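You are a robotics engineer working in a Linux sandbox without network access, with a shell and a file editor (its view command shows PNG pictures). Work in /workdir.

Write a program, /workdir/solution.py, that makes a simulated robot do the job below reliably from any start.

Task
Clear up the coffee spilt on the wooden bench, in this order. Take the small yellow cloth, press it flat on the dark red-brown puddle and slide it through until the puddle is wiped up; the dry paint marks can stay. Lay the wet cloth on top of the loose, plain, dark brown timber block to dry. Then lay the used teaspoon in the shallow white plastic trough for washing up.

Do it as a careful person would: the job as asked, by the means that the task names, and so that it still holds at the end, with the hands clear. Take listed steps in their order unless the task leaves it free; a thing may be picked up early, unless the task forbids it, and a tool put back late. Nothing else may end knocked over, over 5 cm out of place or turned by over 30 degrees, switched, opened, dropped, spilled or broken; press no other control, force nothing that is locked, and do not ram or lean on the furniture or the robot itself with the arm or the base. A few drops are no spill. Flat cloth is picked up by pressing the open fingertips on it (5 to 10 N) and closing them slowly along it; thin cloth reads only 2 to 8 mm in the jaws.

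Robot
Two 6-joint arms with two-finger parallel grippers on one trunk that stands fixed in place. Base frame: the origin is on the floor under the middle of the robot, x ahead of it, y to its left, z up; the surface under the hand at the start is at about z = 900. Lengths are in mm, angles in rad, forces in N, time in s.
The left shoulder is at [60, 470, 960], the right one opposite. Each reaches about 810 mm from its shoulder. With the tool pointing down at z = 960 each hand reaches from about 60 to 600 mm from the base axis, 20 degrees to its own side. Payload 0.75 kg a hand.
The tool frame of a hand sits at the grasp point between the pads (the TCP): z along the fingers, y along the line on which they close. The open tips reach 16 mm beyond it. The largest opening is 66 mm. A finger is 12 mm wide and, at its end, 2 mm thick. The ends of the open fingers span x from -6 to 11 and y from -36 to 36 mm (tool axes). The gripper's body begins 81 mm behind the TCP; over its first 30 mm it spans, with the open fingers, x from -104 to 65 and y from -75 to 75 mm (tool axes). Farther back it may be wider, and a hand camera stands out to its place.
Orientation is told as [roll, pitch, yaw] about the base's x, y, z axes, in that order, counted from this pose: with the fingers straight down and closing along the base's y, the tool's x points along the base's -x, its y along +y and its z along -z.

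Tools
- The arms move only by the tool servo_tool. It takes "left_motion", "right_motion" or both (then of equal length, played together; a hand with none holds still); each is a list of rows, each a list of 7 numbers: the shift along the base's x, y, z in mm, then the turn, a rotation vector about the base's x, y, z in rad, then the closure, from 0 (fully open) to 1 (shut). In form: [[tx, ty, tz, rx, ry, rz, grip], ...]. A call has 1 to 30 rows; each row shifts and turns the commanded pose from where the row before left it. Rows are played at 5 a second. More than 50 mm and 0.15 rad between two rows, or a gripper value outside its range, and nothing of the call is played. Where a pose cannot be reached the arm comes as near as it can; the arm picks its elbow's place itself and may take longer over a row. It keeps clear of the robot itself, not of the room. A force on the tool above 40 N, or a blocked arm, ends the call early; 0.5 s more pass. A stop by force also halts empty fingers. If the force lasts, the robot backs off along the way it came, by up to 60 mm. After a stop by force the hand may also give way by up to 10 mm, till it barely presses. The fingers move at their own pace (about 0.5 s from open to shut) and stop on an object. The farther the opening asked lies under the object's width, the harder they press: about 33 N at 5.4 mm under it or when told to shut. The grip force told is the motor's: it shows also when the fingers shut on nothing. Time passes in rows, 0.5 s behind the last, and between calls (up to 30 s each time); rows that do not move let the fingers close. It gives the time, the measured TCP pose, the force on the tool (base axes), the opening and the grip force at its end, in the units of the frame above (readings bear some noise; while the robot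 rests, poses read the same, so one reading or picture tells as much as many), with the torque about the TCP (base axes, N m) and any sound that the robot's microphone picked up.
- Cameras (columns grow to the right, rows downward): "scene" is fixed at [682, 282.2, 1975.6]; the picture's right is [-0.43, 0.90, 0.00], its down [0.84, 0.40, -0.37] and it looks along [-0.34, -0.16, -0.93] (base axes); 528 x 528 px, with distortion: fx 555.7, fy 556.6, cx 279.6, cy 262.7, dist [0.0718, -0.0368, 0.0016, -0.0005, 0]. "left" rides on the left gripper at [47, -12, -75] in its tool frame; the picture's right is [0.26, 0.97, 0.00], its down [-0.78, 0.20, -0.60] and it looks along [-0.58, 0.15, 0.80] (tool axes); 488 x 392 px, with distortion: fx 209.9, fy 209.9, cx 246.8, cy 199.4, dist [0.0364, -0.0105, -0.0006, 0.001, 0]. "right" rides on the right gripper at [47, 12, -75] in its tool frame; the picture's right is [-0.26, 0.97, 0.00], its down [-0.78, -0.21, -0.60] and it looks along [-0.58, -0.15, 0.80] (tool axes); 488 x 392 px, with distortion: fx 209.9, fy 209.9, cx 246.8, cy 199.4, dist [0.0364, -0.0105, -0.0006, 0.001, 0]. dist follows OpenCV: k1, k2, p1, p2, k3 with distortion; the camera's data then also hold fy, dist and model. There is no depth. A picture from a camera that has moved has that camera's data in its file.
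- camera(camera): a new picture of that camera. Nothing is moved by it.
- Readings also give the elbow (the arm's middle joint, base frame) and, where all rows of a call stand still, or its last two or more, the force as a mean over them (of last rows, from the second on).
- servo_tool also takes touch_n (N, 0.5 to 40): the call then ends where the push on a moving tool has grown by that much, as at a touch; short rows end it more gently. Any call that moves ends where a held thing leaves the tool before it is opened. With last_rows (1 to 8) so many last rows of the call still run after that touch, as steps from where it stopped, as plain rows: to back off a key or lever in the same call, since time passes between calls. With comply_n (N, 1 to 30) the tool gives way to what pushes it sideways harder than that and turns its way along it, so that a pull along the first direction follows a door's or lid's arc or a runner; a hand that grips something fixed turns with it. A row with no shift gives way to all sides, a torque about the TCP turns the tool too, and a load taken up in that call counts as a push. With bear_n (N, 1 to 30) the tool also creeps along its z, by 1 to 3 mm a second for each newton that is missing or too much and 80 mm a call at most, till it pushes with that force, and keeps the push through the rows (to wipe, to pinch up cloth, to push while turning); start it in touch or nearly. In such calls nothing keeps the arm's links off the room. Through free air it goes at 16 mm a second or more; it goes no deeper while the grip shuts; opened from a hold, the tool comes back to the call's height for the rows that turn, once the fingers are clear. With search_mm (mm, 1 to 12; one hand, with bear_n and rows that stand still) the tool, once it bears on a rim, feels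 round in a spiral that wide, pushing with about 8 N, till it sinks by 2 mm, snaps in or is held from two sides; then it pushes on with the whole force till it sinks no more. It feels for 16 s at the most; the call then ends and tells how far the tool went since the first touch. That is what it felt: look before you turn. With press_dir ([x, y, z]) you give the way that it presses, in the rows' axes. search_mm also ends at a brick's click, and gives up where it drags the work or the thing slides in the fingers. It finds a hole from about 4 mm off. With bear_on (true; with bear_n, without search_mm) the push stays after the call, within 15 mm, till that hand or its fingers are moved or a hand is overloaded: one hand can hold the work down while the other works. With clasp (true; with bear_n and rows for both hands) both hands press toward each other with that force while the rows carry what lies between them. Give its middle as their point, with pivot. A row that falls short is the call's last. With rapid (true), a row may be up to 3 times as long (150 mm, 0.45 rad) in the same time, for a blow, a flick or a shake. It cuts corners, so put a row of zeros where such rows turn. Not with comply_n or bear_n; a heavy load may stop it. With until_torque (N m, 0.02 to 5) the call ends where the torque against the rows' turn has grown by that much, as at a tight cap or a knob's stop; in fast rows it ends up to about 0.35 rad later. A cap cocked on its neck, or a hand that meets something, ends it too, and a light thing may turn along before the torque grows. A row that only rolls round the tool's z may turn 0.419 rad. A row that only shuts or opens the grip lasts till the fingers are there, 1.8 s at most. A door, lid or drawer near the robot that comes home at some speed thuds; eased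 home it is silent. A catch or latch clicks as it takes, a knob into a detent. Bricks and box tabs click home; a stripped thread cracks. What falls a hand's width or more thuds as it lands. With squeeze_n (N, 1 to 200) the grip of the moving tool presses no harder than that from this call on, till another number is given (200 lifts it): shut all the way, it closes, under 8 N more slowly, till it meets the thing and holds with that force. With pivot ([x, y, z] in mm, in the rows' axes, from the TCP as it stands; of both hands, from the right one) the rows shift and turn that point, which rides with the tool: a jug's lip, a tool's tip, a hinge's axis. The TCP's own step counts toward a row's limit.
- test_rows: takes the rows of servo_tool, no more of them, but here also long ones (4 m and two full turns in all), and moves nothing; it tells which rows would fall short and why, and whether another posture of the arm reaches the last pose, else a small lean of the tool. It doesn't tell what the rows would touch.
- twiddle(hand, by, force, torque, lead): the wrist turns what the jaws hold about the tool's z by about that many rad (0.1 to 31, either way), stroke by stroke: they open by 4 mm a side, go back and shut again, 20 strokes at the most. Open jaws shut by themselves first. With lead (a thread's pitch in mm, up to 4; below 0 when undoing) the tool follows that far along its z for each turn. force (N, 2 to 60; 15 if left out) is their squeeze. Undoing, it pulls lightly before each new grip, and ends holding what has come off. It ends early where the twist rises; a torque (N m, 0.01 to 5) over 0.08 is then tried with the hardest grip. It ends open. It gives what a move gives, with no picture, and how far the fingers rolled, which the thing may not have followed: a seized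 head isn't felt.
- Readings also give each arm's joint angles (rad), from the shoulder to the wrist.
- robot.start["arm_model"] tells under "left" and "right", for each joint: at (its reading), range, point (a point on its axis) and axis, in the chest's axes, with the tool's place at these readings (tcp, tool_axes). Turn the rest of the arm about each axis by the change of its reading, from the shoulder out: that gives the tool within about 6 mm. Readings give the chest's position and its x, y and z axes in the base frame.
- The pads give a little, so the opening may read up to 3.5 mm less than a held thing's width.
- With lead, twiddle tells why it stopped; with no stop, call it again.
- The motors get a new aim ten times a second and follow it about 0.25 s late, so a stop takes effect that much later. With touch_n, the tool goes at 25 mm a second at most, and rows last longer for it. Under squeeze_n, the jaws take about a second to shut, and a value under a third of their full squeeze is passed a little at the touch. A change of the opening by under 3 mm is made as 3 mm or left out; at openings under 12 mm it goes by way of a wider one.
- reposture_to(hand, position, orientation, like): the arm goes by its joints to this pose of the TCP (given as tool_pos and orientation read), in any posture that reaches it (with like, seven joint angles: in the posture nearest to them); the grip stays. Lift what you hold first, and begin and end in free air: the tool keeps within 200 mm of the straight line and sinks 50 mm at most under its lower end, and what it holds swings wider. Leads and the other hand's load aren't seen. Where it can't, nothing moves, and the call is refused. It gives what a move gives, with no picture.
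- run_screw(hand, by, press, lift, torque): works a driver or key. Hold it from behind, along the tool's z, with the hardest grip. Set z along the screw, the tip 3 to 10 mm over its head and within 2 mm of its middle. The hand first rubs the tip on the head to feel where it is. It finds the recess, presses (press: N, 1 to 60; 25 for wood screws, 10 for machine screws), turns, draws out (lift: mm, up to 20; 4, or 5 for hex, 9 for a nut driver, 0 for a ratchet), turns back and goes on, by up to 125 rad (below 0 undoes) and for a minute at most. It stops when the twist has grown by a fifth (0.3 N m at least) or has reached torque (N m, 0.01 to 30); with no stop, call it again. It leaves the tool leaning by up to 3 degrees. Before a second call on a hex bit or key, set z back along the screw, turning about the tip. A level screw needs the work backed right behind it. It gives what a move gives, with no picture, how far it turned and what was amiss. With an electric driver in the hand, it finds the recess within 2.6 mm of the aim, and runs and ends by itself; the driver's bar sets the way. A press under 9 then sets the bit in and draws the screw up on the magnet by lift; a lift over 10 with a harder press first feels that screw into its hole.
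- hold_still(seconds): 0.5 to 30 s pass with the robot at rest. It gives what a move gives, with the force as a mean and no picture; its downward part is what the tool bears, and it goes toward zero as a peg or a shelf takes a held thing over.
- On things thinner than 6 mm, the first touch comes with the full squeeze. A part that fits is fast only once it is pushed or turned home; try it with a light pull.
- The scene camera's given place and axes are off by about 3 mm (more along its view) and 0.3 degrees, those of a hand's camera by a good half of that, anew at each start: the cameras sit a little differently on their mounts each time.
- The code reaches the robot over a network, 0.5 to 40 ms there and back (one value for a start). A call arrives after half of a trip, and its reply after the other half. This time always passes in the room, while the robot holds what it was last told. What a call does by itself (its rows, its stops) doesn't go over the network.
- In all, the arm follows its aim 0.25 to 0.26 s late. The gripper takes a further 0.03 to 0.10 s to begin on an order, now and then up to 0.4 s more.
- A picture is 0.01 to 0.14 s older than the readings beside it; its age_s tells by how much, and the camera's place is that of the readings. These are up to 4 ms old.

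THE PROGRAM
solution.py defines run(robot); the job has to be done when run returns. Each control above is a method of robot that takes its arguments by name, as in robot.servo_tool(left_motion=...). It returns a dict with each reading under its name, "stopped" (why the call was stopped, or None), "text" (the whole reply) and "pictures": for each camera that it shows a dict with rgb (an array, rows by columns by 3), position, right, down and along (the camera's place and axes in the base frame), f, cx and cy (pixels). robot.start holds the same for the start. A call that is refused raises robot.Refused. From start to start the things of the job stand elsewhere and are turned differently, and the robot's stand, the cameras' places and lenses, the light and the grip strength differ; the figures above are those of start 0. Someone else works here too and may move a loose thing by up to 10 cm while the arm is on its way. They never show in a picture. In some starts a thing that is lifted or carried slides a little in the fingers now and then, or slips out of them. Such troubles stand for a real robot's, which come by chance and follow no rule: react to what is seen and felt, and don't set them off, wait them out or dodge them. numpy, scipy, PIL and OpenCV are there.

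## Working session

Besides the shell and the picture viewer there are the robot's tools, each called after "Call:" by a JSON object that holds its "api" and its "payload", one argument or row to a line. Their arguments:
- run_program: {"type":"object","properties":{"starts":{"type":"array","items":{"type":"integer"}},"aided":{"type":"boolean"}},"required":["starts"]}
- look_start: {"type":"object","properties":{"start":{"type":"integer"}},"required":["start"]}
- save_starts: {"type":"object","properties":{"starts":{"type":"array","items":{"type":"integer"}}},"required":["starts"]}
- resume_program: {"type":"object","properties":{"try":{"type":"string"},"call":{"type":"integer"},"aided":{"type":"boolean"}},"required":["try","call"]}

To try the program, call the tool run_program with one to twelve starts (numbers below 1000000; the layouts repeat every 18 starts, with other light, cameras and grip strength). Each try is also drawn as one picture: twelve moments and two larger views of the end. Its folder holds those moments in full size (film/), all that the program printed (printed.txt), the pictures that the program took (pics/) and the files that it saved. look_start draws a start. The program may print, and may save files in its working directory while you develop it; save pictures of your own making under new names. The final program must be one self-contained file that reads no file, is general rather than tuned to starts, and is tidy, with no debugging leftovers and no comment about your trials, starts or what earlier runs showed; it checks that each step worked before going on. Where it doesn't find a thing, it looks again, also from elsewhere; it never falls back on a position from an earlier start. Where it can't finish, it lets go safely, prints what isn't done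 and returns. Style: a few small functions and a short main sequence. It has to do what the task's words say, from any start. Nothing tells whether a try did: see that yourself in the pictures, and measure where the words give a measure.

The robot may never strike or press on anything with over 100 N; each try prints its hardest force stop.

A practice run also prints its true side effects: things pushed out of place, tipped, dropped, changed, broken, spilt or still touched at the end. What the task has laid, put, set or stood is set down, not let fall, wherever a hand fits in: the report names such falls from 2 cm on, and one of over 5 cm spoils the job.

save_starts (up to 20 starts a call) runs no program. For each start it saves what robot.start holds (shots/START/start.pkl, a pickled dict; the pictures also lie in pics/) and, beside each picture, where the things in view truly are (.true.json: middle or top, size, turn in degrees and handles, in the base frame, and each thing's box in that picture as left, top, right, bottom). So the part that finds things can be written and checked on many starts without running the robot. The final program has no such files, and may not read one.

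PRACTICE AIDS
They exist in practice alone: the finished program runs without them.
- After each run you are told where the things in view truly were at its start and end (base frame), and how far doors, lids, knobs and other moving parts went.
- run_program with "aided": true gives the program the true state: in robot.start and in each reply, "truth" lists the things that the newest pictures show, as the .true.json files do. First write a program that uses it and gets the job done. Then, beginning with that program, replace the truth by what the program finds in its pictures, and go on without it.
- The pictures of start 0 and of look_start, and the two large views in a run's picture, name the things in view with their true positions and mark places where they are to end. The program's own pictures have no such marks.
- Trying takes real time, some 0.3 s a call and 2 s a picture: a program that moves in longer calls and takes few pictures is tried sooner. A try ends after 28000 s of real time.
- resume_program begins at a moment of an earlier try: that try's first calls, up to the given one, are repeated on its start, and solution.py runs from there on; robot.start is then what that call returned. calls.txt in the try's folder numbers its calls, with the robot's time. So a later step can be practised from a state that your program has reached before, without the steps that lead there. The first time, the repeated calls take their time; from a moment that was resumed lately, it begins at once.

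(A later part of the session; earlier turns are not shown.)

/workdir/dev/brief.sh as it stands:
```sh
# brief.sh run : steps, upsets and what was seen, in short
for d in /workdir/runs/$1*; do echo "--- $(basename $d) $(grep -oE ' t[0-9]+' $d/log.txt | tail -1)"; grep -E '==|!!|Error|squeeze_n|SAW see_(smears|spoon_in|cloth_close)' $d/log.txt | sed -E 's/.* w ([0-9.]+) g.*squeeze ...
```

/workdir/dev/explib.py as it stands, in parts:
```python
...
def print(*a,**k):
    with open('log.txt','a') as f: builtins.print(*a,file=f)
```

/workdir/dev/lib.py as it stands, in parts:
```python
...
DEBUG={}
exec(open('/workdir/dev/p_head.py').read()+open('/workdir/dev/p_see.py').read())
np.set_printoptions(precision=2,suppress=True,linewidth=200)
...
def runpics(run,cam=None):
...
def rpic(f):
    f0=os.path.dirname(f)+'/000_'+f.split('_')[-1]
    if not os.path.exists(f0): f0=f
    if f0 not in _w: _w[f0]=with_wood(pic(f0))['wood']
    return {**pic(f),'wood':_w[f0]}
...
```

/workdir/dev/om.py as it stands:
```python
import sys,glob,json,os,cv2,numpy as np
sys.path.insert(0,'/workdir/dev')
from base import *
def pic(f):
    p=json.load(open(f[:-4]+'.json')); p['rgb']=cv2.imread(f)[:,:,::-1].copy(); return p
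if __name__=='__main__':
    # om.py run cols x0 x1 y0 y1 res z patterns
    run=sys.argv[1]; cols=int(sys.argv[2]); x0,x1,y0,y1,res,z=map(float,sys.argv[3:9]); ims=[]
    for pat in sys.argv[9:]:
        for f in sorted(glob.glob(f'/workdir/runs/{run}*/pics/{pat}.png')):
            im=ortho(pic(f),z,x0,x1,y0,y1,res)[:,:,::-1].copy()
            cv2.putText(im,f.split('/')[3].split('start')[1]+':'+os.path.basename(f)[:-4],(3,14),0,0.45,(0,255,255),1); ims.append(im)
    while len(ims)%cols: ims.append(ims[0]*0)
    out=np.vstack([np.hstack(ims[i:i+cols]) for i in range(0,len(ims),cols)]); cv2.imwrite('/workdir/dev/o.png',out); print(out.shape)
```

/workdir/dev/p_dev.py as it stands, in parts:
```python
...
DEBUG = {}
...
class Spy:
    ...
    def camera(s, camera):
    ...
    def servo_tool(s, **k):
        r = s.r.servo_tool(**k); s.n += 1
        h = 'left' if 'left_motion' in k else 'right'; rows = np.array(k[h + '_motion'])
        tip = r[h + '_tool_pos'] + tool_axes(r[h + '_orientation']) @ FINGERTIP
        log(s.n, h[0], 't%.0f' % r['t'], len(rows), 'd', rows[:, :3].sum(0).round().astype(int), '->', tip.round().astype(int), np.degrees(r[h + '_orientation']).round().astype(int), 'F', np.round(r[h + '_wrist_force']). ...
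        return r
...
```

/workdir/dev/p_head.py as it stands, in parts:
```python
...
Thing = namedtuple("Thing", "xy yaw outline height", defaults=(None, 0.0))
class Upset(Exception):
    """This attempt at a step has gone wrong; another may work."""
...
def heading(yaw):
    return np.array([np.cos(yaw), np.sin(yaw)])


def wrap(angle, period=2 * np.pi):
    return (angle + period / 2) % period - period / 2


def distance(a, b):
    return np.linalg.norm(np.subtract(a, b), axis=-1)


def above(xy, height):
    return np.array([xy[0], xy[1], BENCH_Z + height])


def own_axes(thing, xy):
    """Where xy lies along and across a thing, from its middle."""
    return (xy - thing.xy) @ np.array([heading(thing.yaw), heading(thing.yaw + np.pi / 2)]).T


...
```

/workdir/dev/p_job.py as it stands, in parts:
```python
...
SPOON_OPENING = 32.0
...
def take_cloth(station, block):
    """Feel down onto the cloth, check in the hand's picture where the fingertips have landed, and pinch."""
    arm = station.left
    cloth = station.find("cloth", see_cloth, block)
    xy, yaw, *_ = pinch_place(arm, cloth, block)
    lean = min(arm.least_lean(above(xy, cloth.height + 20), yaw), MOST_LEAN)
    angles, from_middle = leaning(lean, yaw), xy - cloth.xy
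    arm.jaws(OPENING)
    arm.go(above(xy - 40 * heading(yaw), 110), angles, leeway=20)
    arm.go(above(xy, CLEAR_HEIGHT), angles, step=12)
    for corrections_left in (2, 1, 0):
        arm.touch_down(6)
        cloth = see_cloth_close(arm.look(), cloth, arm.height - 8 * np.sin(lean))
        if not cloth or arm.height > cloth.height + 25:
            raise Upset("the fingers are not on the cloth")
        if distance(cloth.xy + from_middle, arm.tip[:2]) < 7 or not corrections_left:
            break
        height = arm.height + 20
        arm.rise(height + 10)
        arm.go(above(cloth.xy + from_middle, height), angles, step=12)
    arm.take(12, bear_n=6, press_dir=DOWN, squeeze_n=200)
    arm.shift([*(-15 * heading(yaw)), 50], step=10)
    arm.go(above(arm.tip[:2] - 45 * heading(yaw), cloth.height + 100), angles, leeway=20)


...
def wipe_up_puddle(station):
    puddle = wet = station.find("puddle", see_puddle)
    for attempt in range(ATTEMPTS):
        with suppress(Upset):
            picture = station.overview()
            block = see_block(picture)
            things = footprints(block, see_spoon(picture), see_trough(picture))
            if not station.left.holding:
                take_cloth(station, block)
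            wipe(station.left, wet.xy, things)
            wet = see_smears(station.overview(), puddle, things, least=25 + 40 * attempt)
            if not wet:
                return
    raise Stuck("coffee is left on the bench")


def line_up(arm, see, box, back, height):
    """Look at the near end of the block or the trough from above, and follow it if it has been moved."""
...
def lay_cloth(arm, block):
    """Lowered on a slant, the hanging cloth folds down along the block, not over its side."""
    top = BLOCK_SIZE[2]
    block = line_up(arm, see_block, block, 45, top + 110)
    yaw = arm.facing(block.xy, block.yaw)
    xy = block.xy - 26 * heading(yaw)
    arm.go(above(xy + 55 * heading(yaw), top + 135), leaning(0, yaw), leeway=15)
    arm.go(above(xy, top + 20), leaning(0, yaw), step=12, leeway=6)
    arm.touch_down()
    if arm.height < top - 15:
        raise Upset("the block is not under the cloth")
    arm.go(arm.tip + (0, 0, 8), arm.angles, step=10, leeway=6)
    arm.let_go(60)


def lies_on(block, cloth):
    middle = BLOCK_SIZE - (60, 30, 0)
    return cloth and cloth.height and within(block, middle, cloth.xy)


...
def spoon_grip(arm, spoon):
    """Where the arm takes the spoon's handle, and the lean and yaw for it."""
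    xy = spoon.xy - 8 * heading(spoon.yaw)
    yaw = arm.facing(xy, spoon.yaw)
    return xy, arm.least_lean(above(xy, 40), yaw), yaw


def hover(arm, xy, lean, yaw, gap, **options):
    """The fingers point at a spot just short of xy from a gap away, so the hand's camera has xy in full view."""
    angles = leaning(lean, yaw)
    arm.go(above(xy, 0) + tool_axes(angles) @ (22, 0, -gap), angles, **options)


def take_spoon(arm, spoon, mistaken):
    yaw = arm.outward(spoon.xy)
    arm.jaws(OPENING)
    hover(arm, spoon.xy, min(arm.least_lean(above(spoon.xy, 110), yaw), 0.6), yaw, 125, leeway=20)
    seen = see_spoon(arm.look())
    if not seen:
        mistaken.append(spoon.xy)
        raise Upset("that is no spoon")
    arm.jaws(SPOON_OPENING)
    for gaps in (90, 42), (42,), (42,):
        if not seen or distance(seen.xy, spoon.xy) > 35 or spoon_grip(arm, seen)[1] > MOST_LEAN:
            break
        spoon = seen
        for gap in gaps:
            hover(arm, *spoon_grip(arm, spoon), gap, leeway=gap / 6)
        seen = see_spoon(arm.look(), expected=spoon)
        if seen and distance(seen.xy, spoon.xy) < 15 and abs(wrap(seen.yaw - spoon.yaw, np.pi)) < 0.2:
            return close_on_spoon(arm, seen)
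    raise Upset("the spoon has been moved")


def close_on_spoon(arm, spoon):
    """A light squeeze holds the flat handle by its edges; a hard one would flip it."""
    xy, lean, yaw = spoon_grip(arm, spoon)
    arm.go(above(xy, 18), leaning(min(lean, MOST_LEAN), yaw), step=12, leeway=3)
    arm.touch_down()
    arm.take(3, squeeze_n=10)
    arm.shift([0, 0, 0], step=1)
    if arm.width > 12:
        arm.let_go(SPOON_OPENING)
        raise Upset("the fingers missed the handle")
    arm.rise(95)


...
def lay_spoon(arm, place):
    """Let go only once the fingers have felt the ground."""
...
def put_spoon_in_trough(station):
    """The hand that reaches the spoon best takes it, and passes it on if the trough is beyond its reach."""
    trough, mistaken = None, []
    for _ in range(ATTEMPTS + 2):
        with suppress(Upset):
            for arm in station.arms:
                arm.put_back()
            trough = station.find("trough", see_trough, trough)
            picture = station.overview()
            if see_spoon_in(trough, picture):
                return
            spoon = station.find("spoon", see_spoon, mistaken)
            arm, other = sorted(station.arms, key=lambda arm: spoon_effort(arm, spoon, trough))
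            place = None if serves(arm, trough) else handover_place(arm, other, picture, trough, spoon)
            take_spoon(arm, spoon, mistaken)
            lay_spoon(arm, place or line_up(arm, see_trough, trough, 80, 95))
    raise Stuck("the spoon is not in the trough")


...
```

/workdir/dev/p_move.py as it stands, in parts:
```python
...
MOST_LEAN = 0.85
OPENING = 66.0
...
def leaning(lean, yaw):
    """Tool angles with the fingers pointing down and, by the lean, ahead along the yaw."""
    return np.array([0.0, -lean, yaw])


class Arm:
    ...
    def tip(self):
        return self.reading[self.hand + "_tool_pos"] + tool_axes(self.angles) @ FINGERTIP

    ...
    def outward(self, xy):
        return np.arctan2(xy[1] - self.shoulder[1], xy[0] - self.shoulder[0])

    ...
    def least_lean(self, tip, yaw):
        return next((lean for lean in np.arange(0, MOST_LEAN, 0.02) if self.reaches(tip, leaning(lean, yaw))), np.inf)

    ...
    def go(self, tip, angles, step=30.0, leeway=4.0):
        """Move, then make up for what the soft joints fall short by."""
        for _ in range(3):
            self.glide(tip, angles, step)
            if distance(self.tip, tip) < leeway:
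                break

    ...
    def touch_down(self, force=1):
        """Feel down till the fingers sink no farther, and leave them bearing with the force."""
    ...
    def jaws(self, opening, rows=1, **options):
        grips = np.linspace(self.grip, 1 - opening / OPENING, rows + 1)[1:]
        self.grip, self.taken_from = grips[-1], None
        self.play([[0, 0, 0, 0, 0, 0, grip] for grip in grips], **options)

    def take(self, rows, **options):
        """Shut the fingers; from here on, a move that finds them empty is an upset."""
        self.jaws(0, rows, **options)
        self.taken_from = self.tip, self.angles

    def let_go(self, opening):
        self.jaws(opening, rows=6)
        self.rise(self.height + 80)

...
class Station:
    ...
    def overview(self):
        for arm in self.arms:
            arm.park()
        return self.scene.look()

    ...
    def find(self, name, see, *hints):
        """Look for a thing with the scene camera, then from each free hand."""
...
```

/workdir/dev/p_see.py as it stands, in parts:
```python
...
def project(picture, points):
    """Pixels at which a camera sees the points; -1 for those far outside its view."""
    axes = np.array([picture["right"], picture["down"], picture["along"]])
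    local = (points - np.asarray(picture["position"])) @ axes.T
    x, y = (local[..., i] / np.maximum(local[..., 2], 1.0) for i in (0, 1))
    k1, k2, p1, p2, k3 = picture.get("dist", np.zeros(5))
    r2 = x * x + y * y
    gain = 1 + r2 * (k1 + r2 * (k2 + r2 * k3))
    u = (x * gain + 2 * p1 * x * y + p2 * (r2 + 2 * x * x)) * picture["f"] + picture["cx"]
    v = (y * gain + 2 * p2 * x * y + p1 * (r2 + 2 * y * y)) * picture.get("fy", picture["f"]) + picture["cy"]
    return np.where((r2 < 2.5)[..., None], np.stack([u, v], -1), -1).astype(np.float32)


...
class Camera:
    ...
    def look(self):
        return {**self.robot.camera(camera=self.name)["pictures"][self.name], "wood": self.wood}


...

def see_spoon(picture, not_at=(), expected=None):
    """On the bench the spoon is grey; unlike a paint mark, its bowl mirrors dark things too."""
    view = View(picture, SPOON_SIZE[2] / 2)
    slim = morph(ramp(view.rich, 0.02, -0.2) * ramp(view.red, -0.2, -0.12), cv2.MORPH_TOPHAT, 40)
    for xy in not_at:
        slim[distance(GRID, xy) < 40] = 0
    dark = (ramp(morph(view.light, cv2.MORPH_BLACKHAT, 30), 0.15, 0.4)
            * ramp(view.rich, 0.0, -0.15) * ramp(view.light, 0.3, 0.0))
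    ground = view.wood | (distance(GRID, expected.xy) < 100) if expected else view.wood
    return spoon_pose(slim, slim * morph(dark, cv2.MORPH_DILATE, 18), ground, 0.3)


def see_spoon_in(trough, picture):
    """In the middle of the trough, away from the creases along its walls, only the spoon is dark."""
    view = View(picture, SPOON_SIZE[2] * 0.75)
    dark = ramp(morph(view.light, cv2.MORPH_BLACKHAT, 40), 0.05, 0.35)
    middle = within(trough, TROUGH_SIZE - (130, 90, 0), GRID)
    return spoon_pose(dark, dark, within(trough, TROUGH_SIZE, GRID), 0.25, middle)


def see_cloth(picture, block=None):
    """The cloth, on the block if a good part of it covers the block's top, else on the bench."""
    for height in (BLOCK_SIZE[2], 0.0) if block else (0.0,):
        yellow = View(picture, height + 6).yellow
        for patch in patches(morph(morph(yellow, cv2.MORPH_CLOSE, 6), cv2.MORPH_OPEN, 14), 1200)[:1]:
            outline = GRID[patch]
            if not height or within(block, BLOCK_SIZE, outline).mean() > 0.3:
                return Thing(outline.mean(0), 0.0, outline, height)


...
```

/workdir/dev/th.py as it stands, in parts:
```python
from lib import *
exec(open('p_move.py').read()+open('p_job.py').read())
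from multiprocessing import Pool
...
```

```bash
cd /workdir/dev; echo "--2"; tac ../runs/016_start2/log.txt | sed -n '1,95p' | tac | grep -vE 'see_trough|spoon_in|scene' | cut -c1-125
```

```text
--2
93 l t199 3 d [0 0 0] -> [285 132 899] [ -1   0 -12] F [ 2 -2 10] w 6.0 g 10.8 squeeze_n=10 
94 l t200 1 d [0 0 0] -> [285 132 899] [ -1   0 -12] F [ 2 -3 10] w 6.0 g 10.6 
95 l t202 7 d [ 0  0 96] -> [284 132 975] [  1   2 -12] F [ -1   0 -10] w 6.1 g 11.2 
96 l t203 2 d [ 1  0 20] -> [286 132 995] [  0   0 -12] F [  0   0 -10] w 6.0 g 11.1 
== lay_spoon
97 l t207 15 d [18 -2  0] -> [ 305  133 1010] [  -3   -2 -112] F [-11  15  -8] w 6.0 g 10.6 
98 l t207 1 d [  2  -1 -15] -> [311 131 997] [   0   -1 -113] F [ 2 -3  6] w 6.0 g 11.2 
99 l t208 3 d [ -3   1 -32] -> [308 133 967] [   0   -1 -112] F [ 2 -2  7] w 6.0 g 11.0 
100 l t212 16 d [0 0 0] -> [309 133 920] [   0    0 -112] F [ 1 -1  6] w 6.0 g 11.1 bear_n=5 
101 l t216 16 d [0 0 0] -> [309 133 899] [   1   -1 -112] F [ 5 -5 18] w 6.2 g 11.8 bear_n=5 
102 l t220 16 d [0 0 0] -> [309 133 899] [   1   -1 -112] F [0 2 9] w 6.1 g 11.3 bear_n=5 
103 l t221 6 d [0 0 0] -> [309 133 899] [   1   -1 -112] F [0 0 7] w 6.1 g 10.7 bear_n=1 
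104 l t224 6 d [0 0 0] -> [309 133 899] [   1   -1 -112] F [-2  2 -2] w 28.3 g 0.0 
105 l t226 6 d [ 0  0 80] -> [307 135 956] [  -2    1 -112] F [ 0  1 -9] w 28.3 g 0.1 
106 l t226 2 d [ 2 -1 23] -> [309 132 980] [   1   -1 -112] F [-1  0 -9] w 28.3 g 0.0 
107 l t228 3 d [ 0  0 30] -> [ 310  130 1010] [   1   -1 -112] F [  1   1 -10] w 28.3 g 0.0 
108 l t233 23 d [ 21 570 110] -> [ 327  693 1138] [ 3 -1 40] F [-11 -10 -14] w 28.3 g 0.0 
      TRUE spoon [314, 144, 907] 69.0 5 
   SAW see_spoon [314. 142.] 68° h0 a1616 0.50
== take_spoon
112 r t241 1 d [0 0 0] -> [ 327 -696 1117] [  0   0 -40] F [-1  0  0] w 66.0 g 0.1 
113 r t247 26 d [ -52  752 -127] -> [279  54 988] [  0 -34  67] F [ -7 -18  -2] w 66.0 g 0.1 
114 PIC 19 right ['look', 'take_spoon', 'g']
   SAW see_spoon [312. 142.] 68° h0 a1616 0.60
115 r t251 1 d [0 0 0] -> [279  58 988] [  0 -34  67] F [-4 -8  1] w 32.0 g 0.0 
116 r t252 1 d [  8  22 -18] -> [287  79 970] [  0 -28  68] F [ -8 -21  -6] w 32.0 g 0.1 
117 r t253 2 d [  8  20 -43] -> [292  97 926] [  0 -27  68] F [ -8 -22  -1] w 32.0 g 0.0 
118 PIC 20 right ['look', 'take_spoon', 'g']
   SAW see_spoon [310. 142.] 68° h0 a1616 0.66
== close_on_spoon
119 r t257 4 d [15 38 -8] -> [308 135 917] [  0 -28  68] F [-11 -28  -5] w 32.0 g 0.0 
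120 r t261 16 d [0 0 0] -> [309 138 900] [  0 -29  68] F [ 4 10 14] w 32.0 g 0.1 bear_n=5 
121 r t265 16 d [0 0 0] -> [309 138 900] [  0 -29  68] F [ 3  5 14] w 32.0 g 0.1 bear_n=5 
122 r t266 6 d [0 0 0] -> [309 137 900] [  0 -29  68] F [-2 -5  5] w 32.0 g 0.1 bear_n=1 
123 r t269 3 d [0 0 0] -> [313 136 899] [ -1 -29  68] F [ 0 -4  6] w 6.0 g 11.9 squeeze_n=10 
124 r t270 1 d [0 0 0] -> [313 136 899] [ -1 -29  68] F [ 2 -3  6] w 6.0 g 11.4 
125 r t272 7 d [ 0  0 96] -> [309 137 988] [  0 -28  69] F [2 6 3] w 0.0 g 20.5 STOP stopped in row 7 (right hand): the held 
!! UPSET the fingers are empty
126 r t273 2 d [ 0  0 22] -> [ 309  137 1012] [  0 -29  69] F [-3 -7  0] w 0.0 g 20.5 
127 r t279 28 d [  23 -829  109] -> [ 327 -694 1126] [  0  -1 -40] F [-11  11 -13] w 0.0 g 20.4 
      TRUE spoon [297, 109, 907] 67.0 5 
   SAW see_spoon [298. 108.] 64° h0 a1624 0.60
== take_spoon
131 r t288 1 d [0 0 0] -> [ 328 -696 1127] [  0  -1 -40] F [ 0  0 -1] w 65.6 g 0.1 
132 r t294 25 d [ -62  732 -125] -> [270  32 998] [  0 -25  67] F [ -7 -18  -5] w 65.6 g 0.1 
133 PIC 24 right ['look', 'take_spoon', 'g']
   SAW see_spoon [298. 106.] 68° h0 a1616 0.66
134 r t300 1 d [0 0 0] -> [269  36 998] [  0 -26  67] F [ -3 -10   0] w 33.6 g 0.1 
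135 r t301 2 d [  9  21 -18] -> [276  55 979] [  0 -17  68] F [ -9 -24  -8] w 33.6 g 0.0 
136 r t302 2 d [  6  12 -45] -> [283  68 940] [  0 -18  68] F [1 3 5] w 33.6 g 0.0 
137 PIC 25 right ['look', 'take_spoon', 'g']
   SAW see_spoon [296. 106.] 68° h0 a1616 0.72
== close_on_spoon
138 r t306 4 d [ 10  30 -22] -> [295  95 911] [  0 -17  68] F [-12 -30  -5] w 33.6 g 0.1 
139 r t307 1 d [-2  3  7] -> [292  99 915] [  0 -17  68] F [-10 -26  -4] w 33.6 g 0.1 
140 r t308 1 d [ 1 -1  3] -> [292 100 918] [  0 -17  68] F [-11 -26  -6] w 33.6 g 0.1 
141 r t312 16 d [0 0 0] -> [293 102 899] [  0 -18  68] F [-1 -4  4] w 33.5 g 0.1 bear_n=5 
142 r t315 16 d [0 0 0] -> [294 102 899] [  0 -18  68] F [ 0 -3  8] w 33.6 g 0.1 bear_n=5 
143 r t317 6 d [0 0 0] -> [294 102 899] [  0 -18  68] F [-1 -4  7] w 33.6 g 0.0 bear_n=1 
144 r t320 3 d [0 0 0] -> [301 100 898] [ -1 -19  68] F [11 20 14] w 5.8 g 10.8 squeeze_n=10 
145 r t321 1 d [0 0 0] -> [301 100 898] [ -1 -19  68] F [10 19 14] w 5.8 g 10.8 
146 r t322 7 d [ 0  0 97] -> [294 101 987] [  0 -18  68] F [-11 -27  -8] w 5.8 g 10.5 
147 r t325 12 d [ -43 -173    8] -> [248 -70 987] [ -2  -1 -12] F [10 21  5] w 5.8 g 11.1 
      TRUE spoon [257, -73, 991] -10.0 33 
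== lay_spoon
149 r t328 3 d [77 -1  9] -> [ 325  -77 1004] [  1 -18 -12] F [ -7 -15  -6] w 5.8 g 10.8 
150 r t329 4 d [  4   5 -39] -> [334 -71 973] [  1 -19 -12] F [3 2 6] w 5.8 g 10.8 
151 r t330 1 d [-4 -1 -8] -> [331 -72 964] [  0 -19 -12] F [2 4 6] w 5.8 g 10.8 
152 r t334 16 d [0 0 0] -> [330 -71 914] [  0 -19 -12] F [1 3 7] w 5.8 g 10.4 bear_n=5 
153 r t337 16 d [0 0 0] -> [330 -70 906] [  0 -19 -12] F [ 0  3 12] w 5.8 g 11.2 bear_n=5 
154 r t341 16 d [0 0 0] -> [330 -70 906] [  0 -19 -12] F [ 0  3 12] w 5.8 g 11.0 bear_n=5 
155 r t343 6 d [0 0 0] -> [330 -70 906] [  0 -19 -12] F [-2  0  8] w 5.8 g 10.7 bear_n=1 
156 r t345 6 d [0 0 0] -> [330 -70 906] [  0 -19 -12] F [0 0 8] w 27.5 g 0.1 
157 r t346 6 d [ 0  0 80] -> [328 -73 960] [ -3 -18 -11] F [ 0  0 -9] w 27.7 g 0.1 
158 r t347 2 d [ 1  2 26] -> [330 -69 986] [  0 -19 -12] F [ -1  -1 -10] w 27.7 g 0.1 
159 r t348 2 d [ 0  0 24] -> [ 331  -68 1010] [  0 -19 -12] F [-1 -1 -9] w 27.7 g 0.0 
160 r t353 22 d [   1 -630  110] -> [ 328 -694 1141] [  3   0 -41] F [-11  11 -15] w 27.7 g 0.2 
      TRUE spoon [336, -79, 911] -9.0 13 
      TRUE trough [327, -79] 171.0 
```

```bash
cd /workdir/dev; grep "TRUE spoon" ../runs/016_start8/log.txt | head -4; cat > ../solution.py <<'E'
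import numpy as np
def run(robot):
    def show(r):
        c = robot.camera(camera='right')
        t = [x for x in c.get('truth') or [] if x['name']=='teaspoon']
        print(r['t'], r['right_tool_pos'], r['right_width'], r['right_grasp_force'], r['stopped'], [{k:v for k,v in x.items() if k not in('name','box','size')} for x in t])
    show(robot.start)
    for k in range(8):
        r = robot.servo_tool(right_motion=[[0,0,14,0,0,0,1]]); show(r)
        if r['stopped']: break
E
```

```text
      TRUE spoon [275, 83, 907] -11.0 0 
      TRUE spoon [285, 82, 907] -11.0 0 
      TRUE spoon [350, 76, 907] -11.0 0 
      TRUE spoon [247, 81, 907] -93.0 0 
```

Call:
{"api": "resume_program", "payload": {
  "try": "016_start2",
  "call": 124,
  "aided": true
}}

```text
start 2: the program ran to its end; ended at 275 s after 13 calls; force stops 0; side effects: teaspoon was dropped, not set down; teaspoon was let fall 7 cm into its place; picture: runs/017_start2/film.png
truly, at the start (base frame, mm): tack cloth middle [721.0, 172.0, 902.0], its own corners [[766.0, 214.0, 901.0], [762.0, 216.0, 902.0], [762.0, 213.0, 903.0], [765.0, 212.0, 904.0]], 28% lying open; dark timber offcut middle [356.0, 473.0, 922.0], turned 120.0 degrees; teaspoon middle [274.0, 135.0, 907.0], turned 171.0 degrees; paste trough top [331.0, -68.0, 904.0], turned 170.0 degrees; cordless heat gun middle [579.0, 780.0, 932.0], turned 90.0 degrees
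truly, at the end (base frame, mm): tack cloth middle [361.0, 467.0, 954.0], its own corners [[361.0, 461.0, 945.0], [371.0, 473.0, 946.0], [399.0, 499.0, 941.0], [399.0, 497.0, 942.0]], 19% lying open; dark timber offcut middle [356.0, 473.0, 922.0], turned 120.0 degrees; teaspoon middle [294.0, 107.0, 907.0], turned 65.0 degrees; paste trough top [331.0, -68.0, 904.0], turned 170.0 degrees; paste trough middle [331.0, -68.0, 925.0], turned 170.0 degrees; green cordless driver chuck middle [540.0, 25.0, 932.0], turned to 0.0 degrees (shut 0.0, open 360.0); cordless heat gun middle [579.0, 780.0, 932.0], turned 90.0 degrees; cordless heat gun trigger middle [570.0, 740.0, 932.0], slid to -0.0 (shut 0.0, open 9.0); green cordless driver trigger middle [595.0, -70.0, 932.0], slid to -0.0 (shut 0.0, open 9.0); green cordless driver middle [604.0, -78.0, 932.0], turned 90.0 degrees; paint tin lid middle [560.0, 985.0, 1010.0], turned -90.0 degrees; sage paint tin middle [560.0, 985.0, 953.0], turned -90.0 degrees; tool battery middle [701.0, 725.0, 932.0], turned 90.0 degrees; battery release latch middle [724.0, -24.0, 932.0], turned to -0.0 degrees (shut 0.0, open 13.0)
truly, parts that move: cordless heat gun trigger slides from 0 (shut) to 9 (open) mm: -0 at the start, -0 to -0 on the way, -0 at the end; second brass screw slides from 0 (shut) to 25 (open) mm: 0 at the start, 0 to 0 on the way, 0 at the end; left brass screw slides from 0 (shut) to 25 (open) mm: 0 at the start, 0 to 0 on the way, 0 at the end; green cordless driver chuck turns from 0 (shut) to 360 (open) degrees: 0 at the start, 0 to 0 on the way, 0 at the end; battery release latch turns from 0 (shut) to 13 (open) degrees: -0 at the start, -0 to -0 on the way, -0 at the end; green cordless driver trigger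 slides from 0 (shut) to 9 (open) mm: -0 at the start, -0 to -0 on the way, -0 at the end
269.7 [310.5, 132.1, 914.6] 6.0 11.1 None [{'centre': [317.0, 143.0, 907.0], 'yaw': 69.0, 'tilt': 18, 'foot_top_z': [896.0, 919.0], 'handles': [[310.0, 125.0, 907.0]]}]
270.4 [307.8, 130.7, 918.6] 6.0 11.3 None [{'centre': [314.0, 142.0, 911.0], 'yaw': 69.0, 'tilt': 19, 'foot_top_z': [899.0, 924.0], 'handles': [[307.0, 124.0, 912.0]]}]
271.2 [307.2, 131.1, 930.4] 6.0 11.1 None [{'centre': [313.0, 142.0, 923.0], 'yaw': 69.0, 'tilt': 19, 'foot_top_z': [910.0, 936.0], 'handles': [[306.0, 124.0, 923.0]]}]
271.9 [306.8, 131.9, 944.0] 6.0 11.2 None [{'centre': [313.0, 143.0, 937.0], 'yaw': 69.0, 'tilt': 19, 'foot_top_z': [924.0, 950.0], 'handles': [[306.0, 125.0, 937.0]]}]
272.6 [306.6, 132.1, 958.9] 6.0 11.0 None [{'centre': [312.0, 143.0, 952.0], 'yaw': 69.0, 'tilt': 19, 'foot_top_z': [939.0, 965.0], 'handles': [[306.0, 125.0, 952.0]]}]
273.4 [306.4, 132.3, 976.6] 6.0 10.6 None [{'centre': [312.0, 143.0, 970.0], 'yaw': 69.0, 'tilt': 19, 'foot_top_z': [957.0, 982.0], 'handles': [[305.0, 125.0, 970.0]]}]
274.9 [306.6, 132.6, 991.4] 0.0 20.2 stopped in row 1 (right hand): the held thing left the tool; the commanded pose is now the measured one [{'centre': [294.0, 107.0, 907.0], 'yaw': 65.0, 'tilt': 5, 'foot_top_z': [899.0, 915.0], 'handles': [[286.0, 89.0, 907.0]]}]
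```

```bash
cd /workdir/dev; python3 - <<'E'
s=open('p_move.py').read()
s=s.replace('''        """Shut the fingers; from here on, a move that finds them empty is an upset."""
        self.jaws(0, rows, **options)
''','''        """Shut the fingers; from here on, a move that finds them empty is an upset."""
        for _ in range(3):
            with suppress(Upset):  # a fold that gives way is taken for a loss and ends the call
                self.jaws(0, rows, **options)
                break
            self.grip = 1 - self.width / OPENING
''')
open('p_move.py','w').write(s)

s=open('p_job.py').read()
s=s.replace("< 7 or not corrections_left:","< 7 or cloth.height or not corrections_left:")
s=s.replace('''    """Lowered on a slant, the hanging cloth folds down along the block, not over its side."""''','''    """Lowered on a slant and then drawn along, the cloth comes to lie along the block, not over its side."""''')
s=s.replace('''    xy = block.xy - 26 * heading(yaw)
    arm.go(above(xy + 55 * heading(yaw), top + 135), leaning(0, yaw), leeway=15)
    arm.go(above(xy, top + 20), leaning(0, yaw), step=12, leeway=6)
''','''    for along, height, leeway in (55, 135, 15), (25, 25, 8), (-28, 20, 5):
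        arm.go(above(block.xy + along * heading(yaw), top + height), leaning(0, yaw), step=12, leeway=leeway)
''')
s=s.replace("BLOCK_SIZE - (60, 30, 0)","BLOCK_SIZE - (50, 22, 0)")
s=s.replace('''            if not station.left.holding:
                if lies_on(block, station.find("cloth", see_cloth, block)):
                    return
                take_cloth(station, block)
            lay_cloth(station.left, block)
''','''            if not station.left.holding:
                take_cloth(station, block)
            lay_cloth(station.left, block)
            block = station.find("block", see_block, block)
            if lies_on(block, station.find("cloth", see_cloth, block)):
                return
''')
s=s.replace("return cloth and cloth.height and","return cloth.height and")
a=s.index('def take_spoon'); b=s.index('def close_on_spoon')
s=s[:a]+'''def take_spoon(arm, spoon, trough, mistaken):
    """Come nearer look by look, each one surer than the last, till the spoon is where it was expected."""
    yaw = arm.outward(spoon.xy)
    arm.jaws(OPENING)
    hover(arm, spoon.xy, min(arm.least_lean(above(spoon.xy, 110), yaw), 0.6), yaw, 125, leeway=20)
    seen = see_spoon(arm.look(), trough)
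    if not seen:
        mistaken.append(spoon.xy)
        raise Upset("that is no spoon")
    arm.jaws(SPOON_OPENING)
    for gaps in (90, 42), (42,), (42,), (42,):
        if not seen or distance(seen.xy, spoon.xy) > 60 or spoon_grip(arm, seen)[1] > MOST_LEAN:
            break
        spoon = seen
        for gap in gaps:
            hover(arm, *spoon_grip(arm, spoon), gap, leeway=gap / 6)
        seen = see_spoon(arm.look(), trough, expected=spoon)
        if seen and distance(seen.xy, spoon.xy) < 15 and abs(wrap(seen.yaw - spoon.yaw, np.pi)) < 0.2:
            return close_on_spoon(arm, seen)
    raise Upset("the spoon has been moved")


'''+s[b:]
s=s.replace('''    arm.touch_down()
    arm.take(3''','''    arm.touch_down()
    DEBUG['tag'] = ['contact', arm.hand, *arm.tip, *arm.angles, *spoon.xy, spoon.yaw]; arm.look(); DEBUG['tag'] = None
    arm.take(3''')
s=s.replace('''            if see_spoon_in(trough, picture):
                return
            spoon = station.find("spoon", see_spoon, mistaken)
''','''            spoon = station.find("spoon", see_spoon, trough, mistaken)
''')
s=s.replace('''            take_spoon(arm, spoon, mistaken)
            lay_spoon(arm, place or line_up(arm, see_trough, trough, 80, 95))
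''','''            take_spoon(arm, spoon, trough, mistaken)
            lay_spoon(arm, place or line_up(arm, see_trough, trough, 80, 95))
            trough = station.find("trough", see_trough, trough)
            if not place and see_spoon_in(trough, station.overview()):
                return
''')
open('p_job.py','w').write(s)

s=open('p_see.py').read()
s=s.replace("def see_spoon(picture, not_at=(), expected=None):","def see_spoon_on_bench(picture, not_at, expected):")
s=s.replace('''def see_cloth(picture''','''def see_spoon(picture, trough=None, not_at=(), expected=None):
    return see_spoon_on_bench(picture, not_at, expected) or trough and see_spoon_in(trough, picture)


def see_cloth(picture''')
open('p_see.py','w').write(s)
E
cat > e8.py <<'E'

STEPS = STEPS[2:]
E
cat p_head.py p_see.py p_move.py p_job.py p_dev.py e8.py > ../solution.py; python3 -m py_compile ../solution.py && echo ok
```

```text
ok
```

Call:
{"api": "run_program", "payload": {
  "starts": [19,12,15,7,3],
  "aided": true
}}

```text
start 19: the program ran to its end; ended at 171 s after 82 calls; force stops 0; side effects: none; picture: runs/018_start19/film.png
truly, at the start (base frame, mm): tack cloth middle [721.0, 172.0, 902.0], its own corners [[766.0, 214.0, 901.0], [762.0, 216.0, 902.0], [762.0, 213.0, 903.0], [765.0, 212.0, 904.0]], 28% lying open; dark timber offcut middle [273.0, 330.0, 922.0], turned -95.0 degrees; teaspoon middle [292.0, 136.0, 907.0], turned 106.0 degrees; paste trough top [366.0, -94.0, 904.0], turned -165.0 degrees; green cordless driver chuck middle [540.0, 25.0, 932.0], turned to 0.0 degrees (shut 0.0, open 360.0); paste trough middle [366.0, -94.0, 925.0], turned -165.0 degrees
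truly, at the end (base frame, mm): tack cloth middle [721.0, 172.0, 902.0], its own corners [[766.0, 214.0, 901.0], [762.0, 216.0, 902.0], [762.0, 213.0, 903.0], [765.0, 212.0, 904.0]], 28% lying open; dark timber offcut middle [273.0, 330.0, 922.0], turned -95.0 degrees; teaspoon middle [379.0, -108.0, 911.0], turned 6.0 degrees; paste trough top [367.0, -106.0, 904.0], turned -166.0 degrees; cordless heat gun middle [579.0, 780.0, 932.0], turned 90.0 degrees; tool battery middle [701.0, 725.0, 932.0], turned 90.0 degrees; work glove middle [670.0, -880.0, 938.0]; work glove middle [680.0, -824.0, 923.0]
truly, parts that move: green cordless driver chuck turns from 0 (shut) to 360 (open) degrees: 0 at the start, 0 to 0 on the way, 0 at the end; green cordless driver trigger slides from 0 (shut) to 9 (open) mm: -0 at the start, -0 to -0 on the way, -0 at the end; battery release latch turns from 0 (shut) to 13 (open) degrees: -0 at the start, -0 to -0 on the way, -0 at the end; battery release latch turns from 0 (shut) to 13 (open) degrees: -0 at the start, -0 to -0 on the way, -0 at the end; battery release latch turns from 0 (shut) to 13 (open) degrees: -0 at the start, -0 to -0 on the way, -0 at the end

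start 12: the program ran to its end; ended at 188 s after 89 calls; force stops 0; side effects: none; picture: runs/018_start12/film.png
truly, at the start (base frame, mm): tack cloth middle [721.0, 222.0, 902.0], its own corners [[766.0, 264.0, 901.0], [762.0, 266.0, 902.0], [762.0, 263.0, 903.0], [765.0, 262.0, 904.0]], 28% lying open; dark timber offcut middle [356.0, 397.0, 922.0], turned -121.0 degrees; teaspoon middle [281.0, 189.0, 907.0], turned -173.0 degrees; paste trough top [351.0, -132.0, 904.0], turned -25.0 degrees; green cordless driver chuck middle [540.0, 75.0, 932.0], turned to 0.0 degrees (shut 0.0, open 360.0); paste trough middle [351.0, -132.0, 925.0], turned -25.0 degrees
truly, at the end (base frame, mm): tack cloth middle [721.0, 222.0, 902.0], its own corners [[766.0, 264.0, 901.0], [762.0, 266.0, 902.0], [762.0, 263.0, 903.0], [765.0, 262.0, 904.0]], 28% lying open; dark timber offcut middle [356.0, 397.0, 922.0], turned -121.0 degrees; teaspoon middle [361.0, -143.0, 911.0], turned -8.0 degrees; paste trough top [347.0, -142.0, 904.0], turned -25.0 degrees; cordless heat gun middle [579.0, 830.0, 932.0], turned 90.0 degrees; work glove middle [670.0, -830.0, 938.0]; work glove middle [680.0, -774.0, 923.0]; tool battery middle [701.0, 775.0, 932.0], turned 90.0 degrees
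truly, parts that move: green cordless driver chuck turns from 0 (shut) to 360 (open) degrees: 0 at the start, 0 to 0 on the way, 0 at the end; green cordless driver trigger slides from 0 (shut) to 9 (open) mm: -0 at the start, -0 to -0 on the way, -0 at the end; battery release latch turns from 0 (shut) to 13 (open) degrees: -0 at the start, -0 to -0 on the way, -0 at the end

start 15: the program ran to its end; ended at 104 s after 50 calls; force stops 0; side effects: none; picture: runs/018_start15/film.png
truly, at the start (base frame, mm): tack cloth middle [721.0, 121.0, 902.0], its own corners [[766.0, 164.0, 901.0], [762.0, 165.0, 902.0], [762.0, 163.0, 903.0], [765.0, 161.0, 904.0]], 28% lying open; dark timber offcut middle [386.0, 483.0, 922.0], turned -64.0 degrees; teaspoon middle [264.0, 138.0, 907.0], turned 72.0 degrees; paste trough top [351.0, -201.0, 904.0], turned 76.0 degrees; paste trough middle [351.0, -201.0, 925.0], turned 76.0 degrees; green cordless driver chuck middle [540.0, -26.0, 932.0], turned to 0.0 degrees (shut 0.0, open 360.0); green cordless driver middle [604.0, -128.0, 932.0], turned 90.0 degrees; green cordless driver trigger middle [595.0, -120.0, 932.0], slid to -0.0 (shut 0.0, open 9.0)
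truly, at the end (base frame, mm): tack cloth middle [721.0, 121.0, 902.0], its own corners [[766.0, 164.0, 901.0], [762.0, 165.0, 902.0], [762.0, 163.0, 903.0], [765.0, 161.0, 904.0]], 28% lying open; dark timber offcut middle [386.0, 483.0, 922.0], turned -64.0 degrees; teaspoon middle [347.0, -200.0, 911.0], turned 78.0 degrees; paste trough top [351.0, -201.0, 904.0], turned 76.0 degrees; cordless heat gun middle [579.0, 730.0, 932.0], turned 90.0 degrees; cordless heat gun trigger middle [570.0, 690.0, 932.0], slid to -0.0 (shut 0.0, open 9.0); paint tin lid middle [560.0, 935.0, 1010.0], turned -90.0 degrees; sage paint tin middle [560.0, 935.0, 953.0], turned -90.0 degrees; tool battery middle [702.0, 675.0, 932.0], turned 90.0 degrees
truly, parts that move: green cordless driver chuck turns from 0 (shut) to 360 (open) degrees: 0 at the start, 0 to 0 on the way, 0 at the end; green cordless driver trigger slides from 0 (shut) to 9 (open) mm: -0 at the start, -0 to -0 on the way, -0 at the end; cordless heat gun trigger slides from 0 (shut) to 9 (open) mm: -0 at the start, -0 to -0 on the way, -0 at the end; battery release latch turns from 0 (shut) to 13 (open) degrees: -0 at the start, -0 to -0 on the way, -0 at the end

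start 7: the program ran to its end; ended at 104 s after 51 calls; force stops 0; side effects: none; picture: runs/018_start7/film.png
truly, at the start (base frame, mm): tack cloth middle [721.0, 122.0, 902.0], its own corners [[766.0, 164.0, 901.0], [762.0, 166.0, 902.0], [762.0, 163.0, 903.0], [765.0, 162.0, 904.0]], 28% lying open; dark timber offcut middle [498.0, 428.0, 922.0], turned 33.0 degrees; teaspoon middle [399.0, -35.0, 907.0], turned 49.0 degrees; paste trough top [344.0, -253.0, 904.0], turned -135.0 degrees; paste trough middle [344.0, -253.0, 925.0], turned -135.0 degrees; green cordless driver chuck middle [540.0, -25.0, 932.0], turned to 0.0 degrees (shut 0.0, open 360.0); green cordless driver middle [604.0, -128.0, 932.0], turned 90.0 degrees; green cordless driver trigger middle [595.0, -120.0, 932.0], slid to -0.0 (shut 0.0, open 9.0)
truly, at the end (base frame, mm): tack cloth middle [721.0, 122.0, 902.0], its own corners [[766.0, 164.0, 901.0], [762.0, 166.0, 902.0], [762.0, 163.0, 903.0], [765.0, 162.0, 904.0]], 28% lying open; dark timber offcut middle [498.0, 428.0, 922.0], turned 33.0 degrees; teaspoon middle [340.0, -260.0, 911.0], turned 26.0 degrees; paste trough top [344.0, -253.0, 904.0], turned -135.0 degrees; cordless heat gun middle [579.0, 730.0, 932.0], turned 90.0 degrees; tool battery middle [701.0, 675.0, 932.0], turned 90.0 degrees
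truly, parts that move: green cordless driver chuck turns from 0 (shut) to 360 (open) degrees: 0 at the start, 0 to 0 on the way, 0 at the end; green cordless driver trigger slides from 0 (shut) to 9 (open) mm: -0 at the start, -0 to -0 on the way, -0 at the end; battery release latch turns from 0 (shut) to 13 (open) degrees: -0 at the start, -0 to -0 on the way, -0 at the end; battery release latch turns from 0 (shut) to 13 (open) degrees: -0 at the start, -0 to -0 on the way, -0 at the end; battery release latch turns from 0 (shut) to 13 (open) degrees: -0 at the start, -0 to -0 on the way, -0 at the end

start 3: the program ran to its end; ended at 139 s after 71 calls; force stops 0; side effects: none; picture: runs/018_start3/film.png
truly, at the start (base frame, mm): tack cloth middle [721.0, 172.0, 902.0], its own corners [[766.0, 214.0, 901.0], [762.0, 216.0, 902.0], [762.0, 213.0, 903.0], [765.0, 212.0, 904.0]], 28% lying open; dark timber offcut middle [421.0, 456.0, 922.0], turned -57.0 degrees; teaspoon middle [292.0, 176.0, 907.0], turned 115.0 degrees; paste trough top [285.0, -128.0, 904.0], turned -84.0 degrees; green cordless driver chuck middle [540.0, 25.0, 932.0], turned to 0.0 degrees (shut 0.0, open 360.0); paste trough middle [285.0, -128.0, 925.0], turned -84.0 degrees
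truly, at the end (base frame, mm): tack cloth middle [721.0, 172.0, 902.0], its own corners [[766.0, 214.0, 901.0], [762.0, 216.0, 902.0], [762.0, 213.0, 903.0], [765.0, 212.0, 904.0]], 28% lying open; dark timber offcut middle [421.0, 456.0, 922.0], turned -57.0 degrees; teaspoon middle [278.0, -143.0, 911.0], turned 79.0 degrees; paste trough top [272.0, -130.0, 904.0], turned -84.0 degrees; cordless heat gun middle [579.0, 780.0, 932.0], turned 90.0 degrees; cordless heat gun trigger middle [570.0, 740.0, 932.0], slid to -0.0 (shut 0.0, open 9.0); paint tin lid middle [560.0, 985.0, 1010.0], turned -90.0 degrees; sage paint tin middle [560.0, 985.0, 953.0], turned -90.0 degrees; tool battery middle [701.0, 725.0, 932.0], turned 90.0 degrees; work glove middle [670.0, -880.0, 938.0]
truly, parts that move: green cordless driver chuck turns from 0 (shut) to 360 (open) degrees: 0 at the start, 0 to 0 on the way, 0 at the end; cordless heat gun trigger slides from 0 (shut) to 9 (open) mm: -0 at the start, -0 to -0 on the way, -0 at the end; green cordless driver trigger slides from 0 (shut) to 9 (open) mm: -0 at the start, -0 to -0 on the way, -0 at the end; green cordless driver direction switch turns from -12 (shut) to 12 (open) degrees: -12 at the start, -12 to -12 on the way, -12 at the end; battery release latch turns from 0 (shut) to 13 (open) degrees: -0 at the start, -0 to -0 on the way, -0 at the end
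```

```bash
cd /workdir/dev; sh brief.sh 018; cat > tk.py <<'E'
from lib import *
cv2.setNumThreads(2)
ims=[]; DEBUG['least']=0.05
for run,n,f,t,e in runpics(sys.argv[1]):
    if not e.get('tag'): continue
    g=e['tag']; tip=np.array(g[2:5]); ang=np.array(g[5:8]); sp=Thing(np.array(g[8:10]),g[10]); p=rpic(f)
    dz=tip[2]-900+8*np.sin(ang[1]); p['position']=np.subtract(p['position'],(0,0,dz))
    r=see_spoon_on_bench(p,(),sp)
    print(run[4:],g[1][0],'lean %d dz %.0f'%(-np.degrees(ang[1]),dz),'tip in hover est',own_axes(sp,tip[:2]).round(),'| contact',None if r is None else (own_axes(r,tip[:2]).round(),int(np.degrees(wrap(r.yaw-sp.yaw))),round(float(DEBUG['score']),2)))
    im=cv2.resize(cv2.imread(f),(312,250),interpolation=cv2.INTER_AREA); cv2.putText(im,run[9:]+g[1][0],(3,14),0,0.45,(0,255,255),1); ims.append(im)
while len(ims)%4: ims.append(ims[0]*0)
cv2.imwrite('m.png',np.vstack([np.hstack(ims[i:i+4]) for i in range(0,len(ims),4)]))
E
python3 tk.py 018
```

```text
--- 018_start12  t187
take_spoon;close_on_spoon;w=6.0;!! UPSET the fingers are empty;take_spoon;close_on_spoon;w=6.0;lay_spoon;take_spoon;close_on_spoon;w=2.0;lay_spoon;spoon_in [ 384. -152.] 0.35;
--- 018_start15  t103
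take_spoon;!! UPSET the spoon has been moved;take_spoon;close_on_spoon;w=5.5;lay_spoon;spoon_in [ 348. -208.] 0.36;
--- 018_start19  t169
take_spoon;close_on_spoon;w=6.5;!! UPSET the fingers are empty;take_spoon;close_on_spoon;w=6.5;!! UPSET the fingers are empty;take_spoon;close_on_spoon;w=6.1;lay_spoon;spoon_in [ 372. -108.] 0.32;
--- 018_start3  t137
take_spoon;close_on_spoon;w=5.7;lay_spoon;take_spoon;close_on_spoon;w=2.1;lay_spoon;spoon_in [ 280. -152.] 0.42;
--- 018_start7  t103
take_spoon;!! UPSET the spoon has been moved;take_spoon;close_on_spoon;w=2.0;lay_spoon;spoon_in [ 330. -248.] 0.39;
start12 l lean 0 dz -0 tip in hover est [-8.  2.] | contact (array([2., 0.]), -4, 0.46)
start12 l lean 0 dz -0 tip in hover est [-11.   2.] | contact (array([ 7., -1.]), 0, 0.43)
start12 r lean 14 dz -2 tip in hover est [-5. -1.] | contact (array([-7., -2.]), 0, 0.52)
start15 r lean 9 dz 1 tip in hover est [-8. -0.] | contact (array([-8., -0.]), 0, 0.7)
start19 r lean 24 dz -6 tip in hover est [-5. -2.] | contact (array([-20.,   3.]), 0, 0.62)
start19 r lean 21 dz -6 tip in hover est [-5. -1.] | contact (array([-18.,   4.]), 0, 0.63)
start19 r lean 15 dz -4 tip in hover est [-5. -1.] | contact (array([-14.,   2.]), 0, 0.68)
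start3 l lean 0 dz 0 tip in hover est [-12.  -1.] | contact (array([ 1., -2.]), -4, 0.5)
start3 r lean 26 dz 5 tip in hover est [-6. -0.] | contact (array([ 3., -1.]), 0, 0.49)
start7 r lean 25 dz -1 tip in hover est [-5.  2.] | contact (array([-6.,  0.]), 0, 0.46)
```

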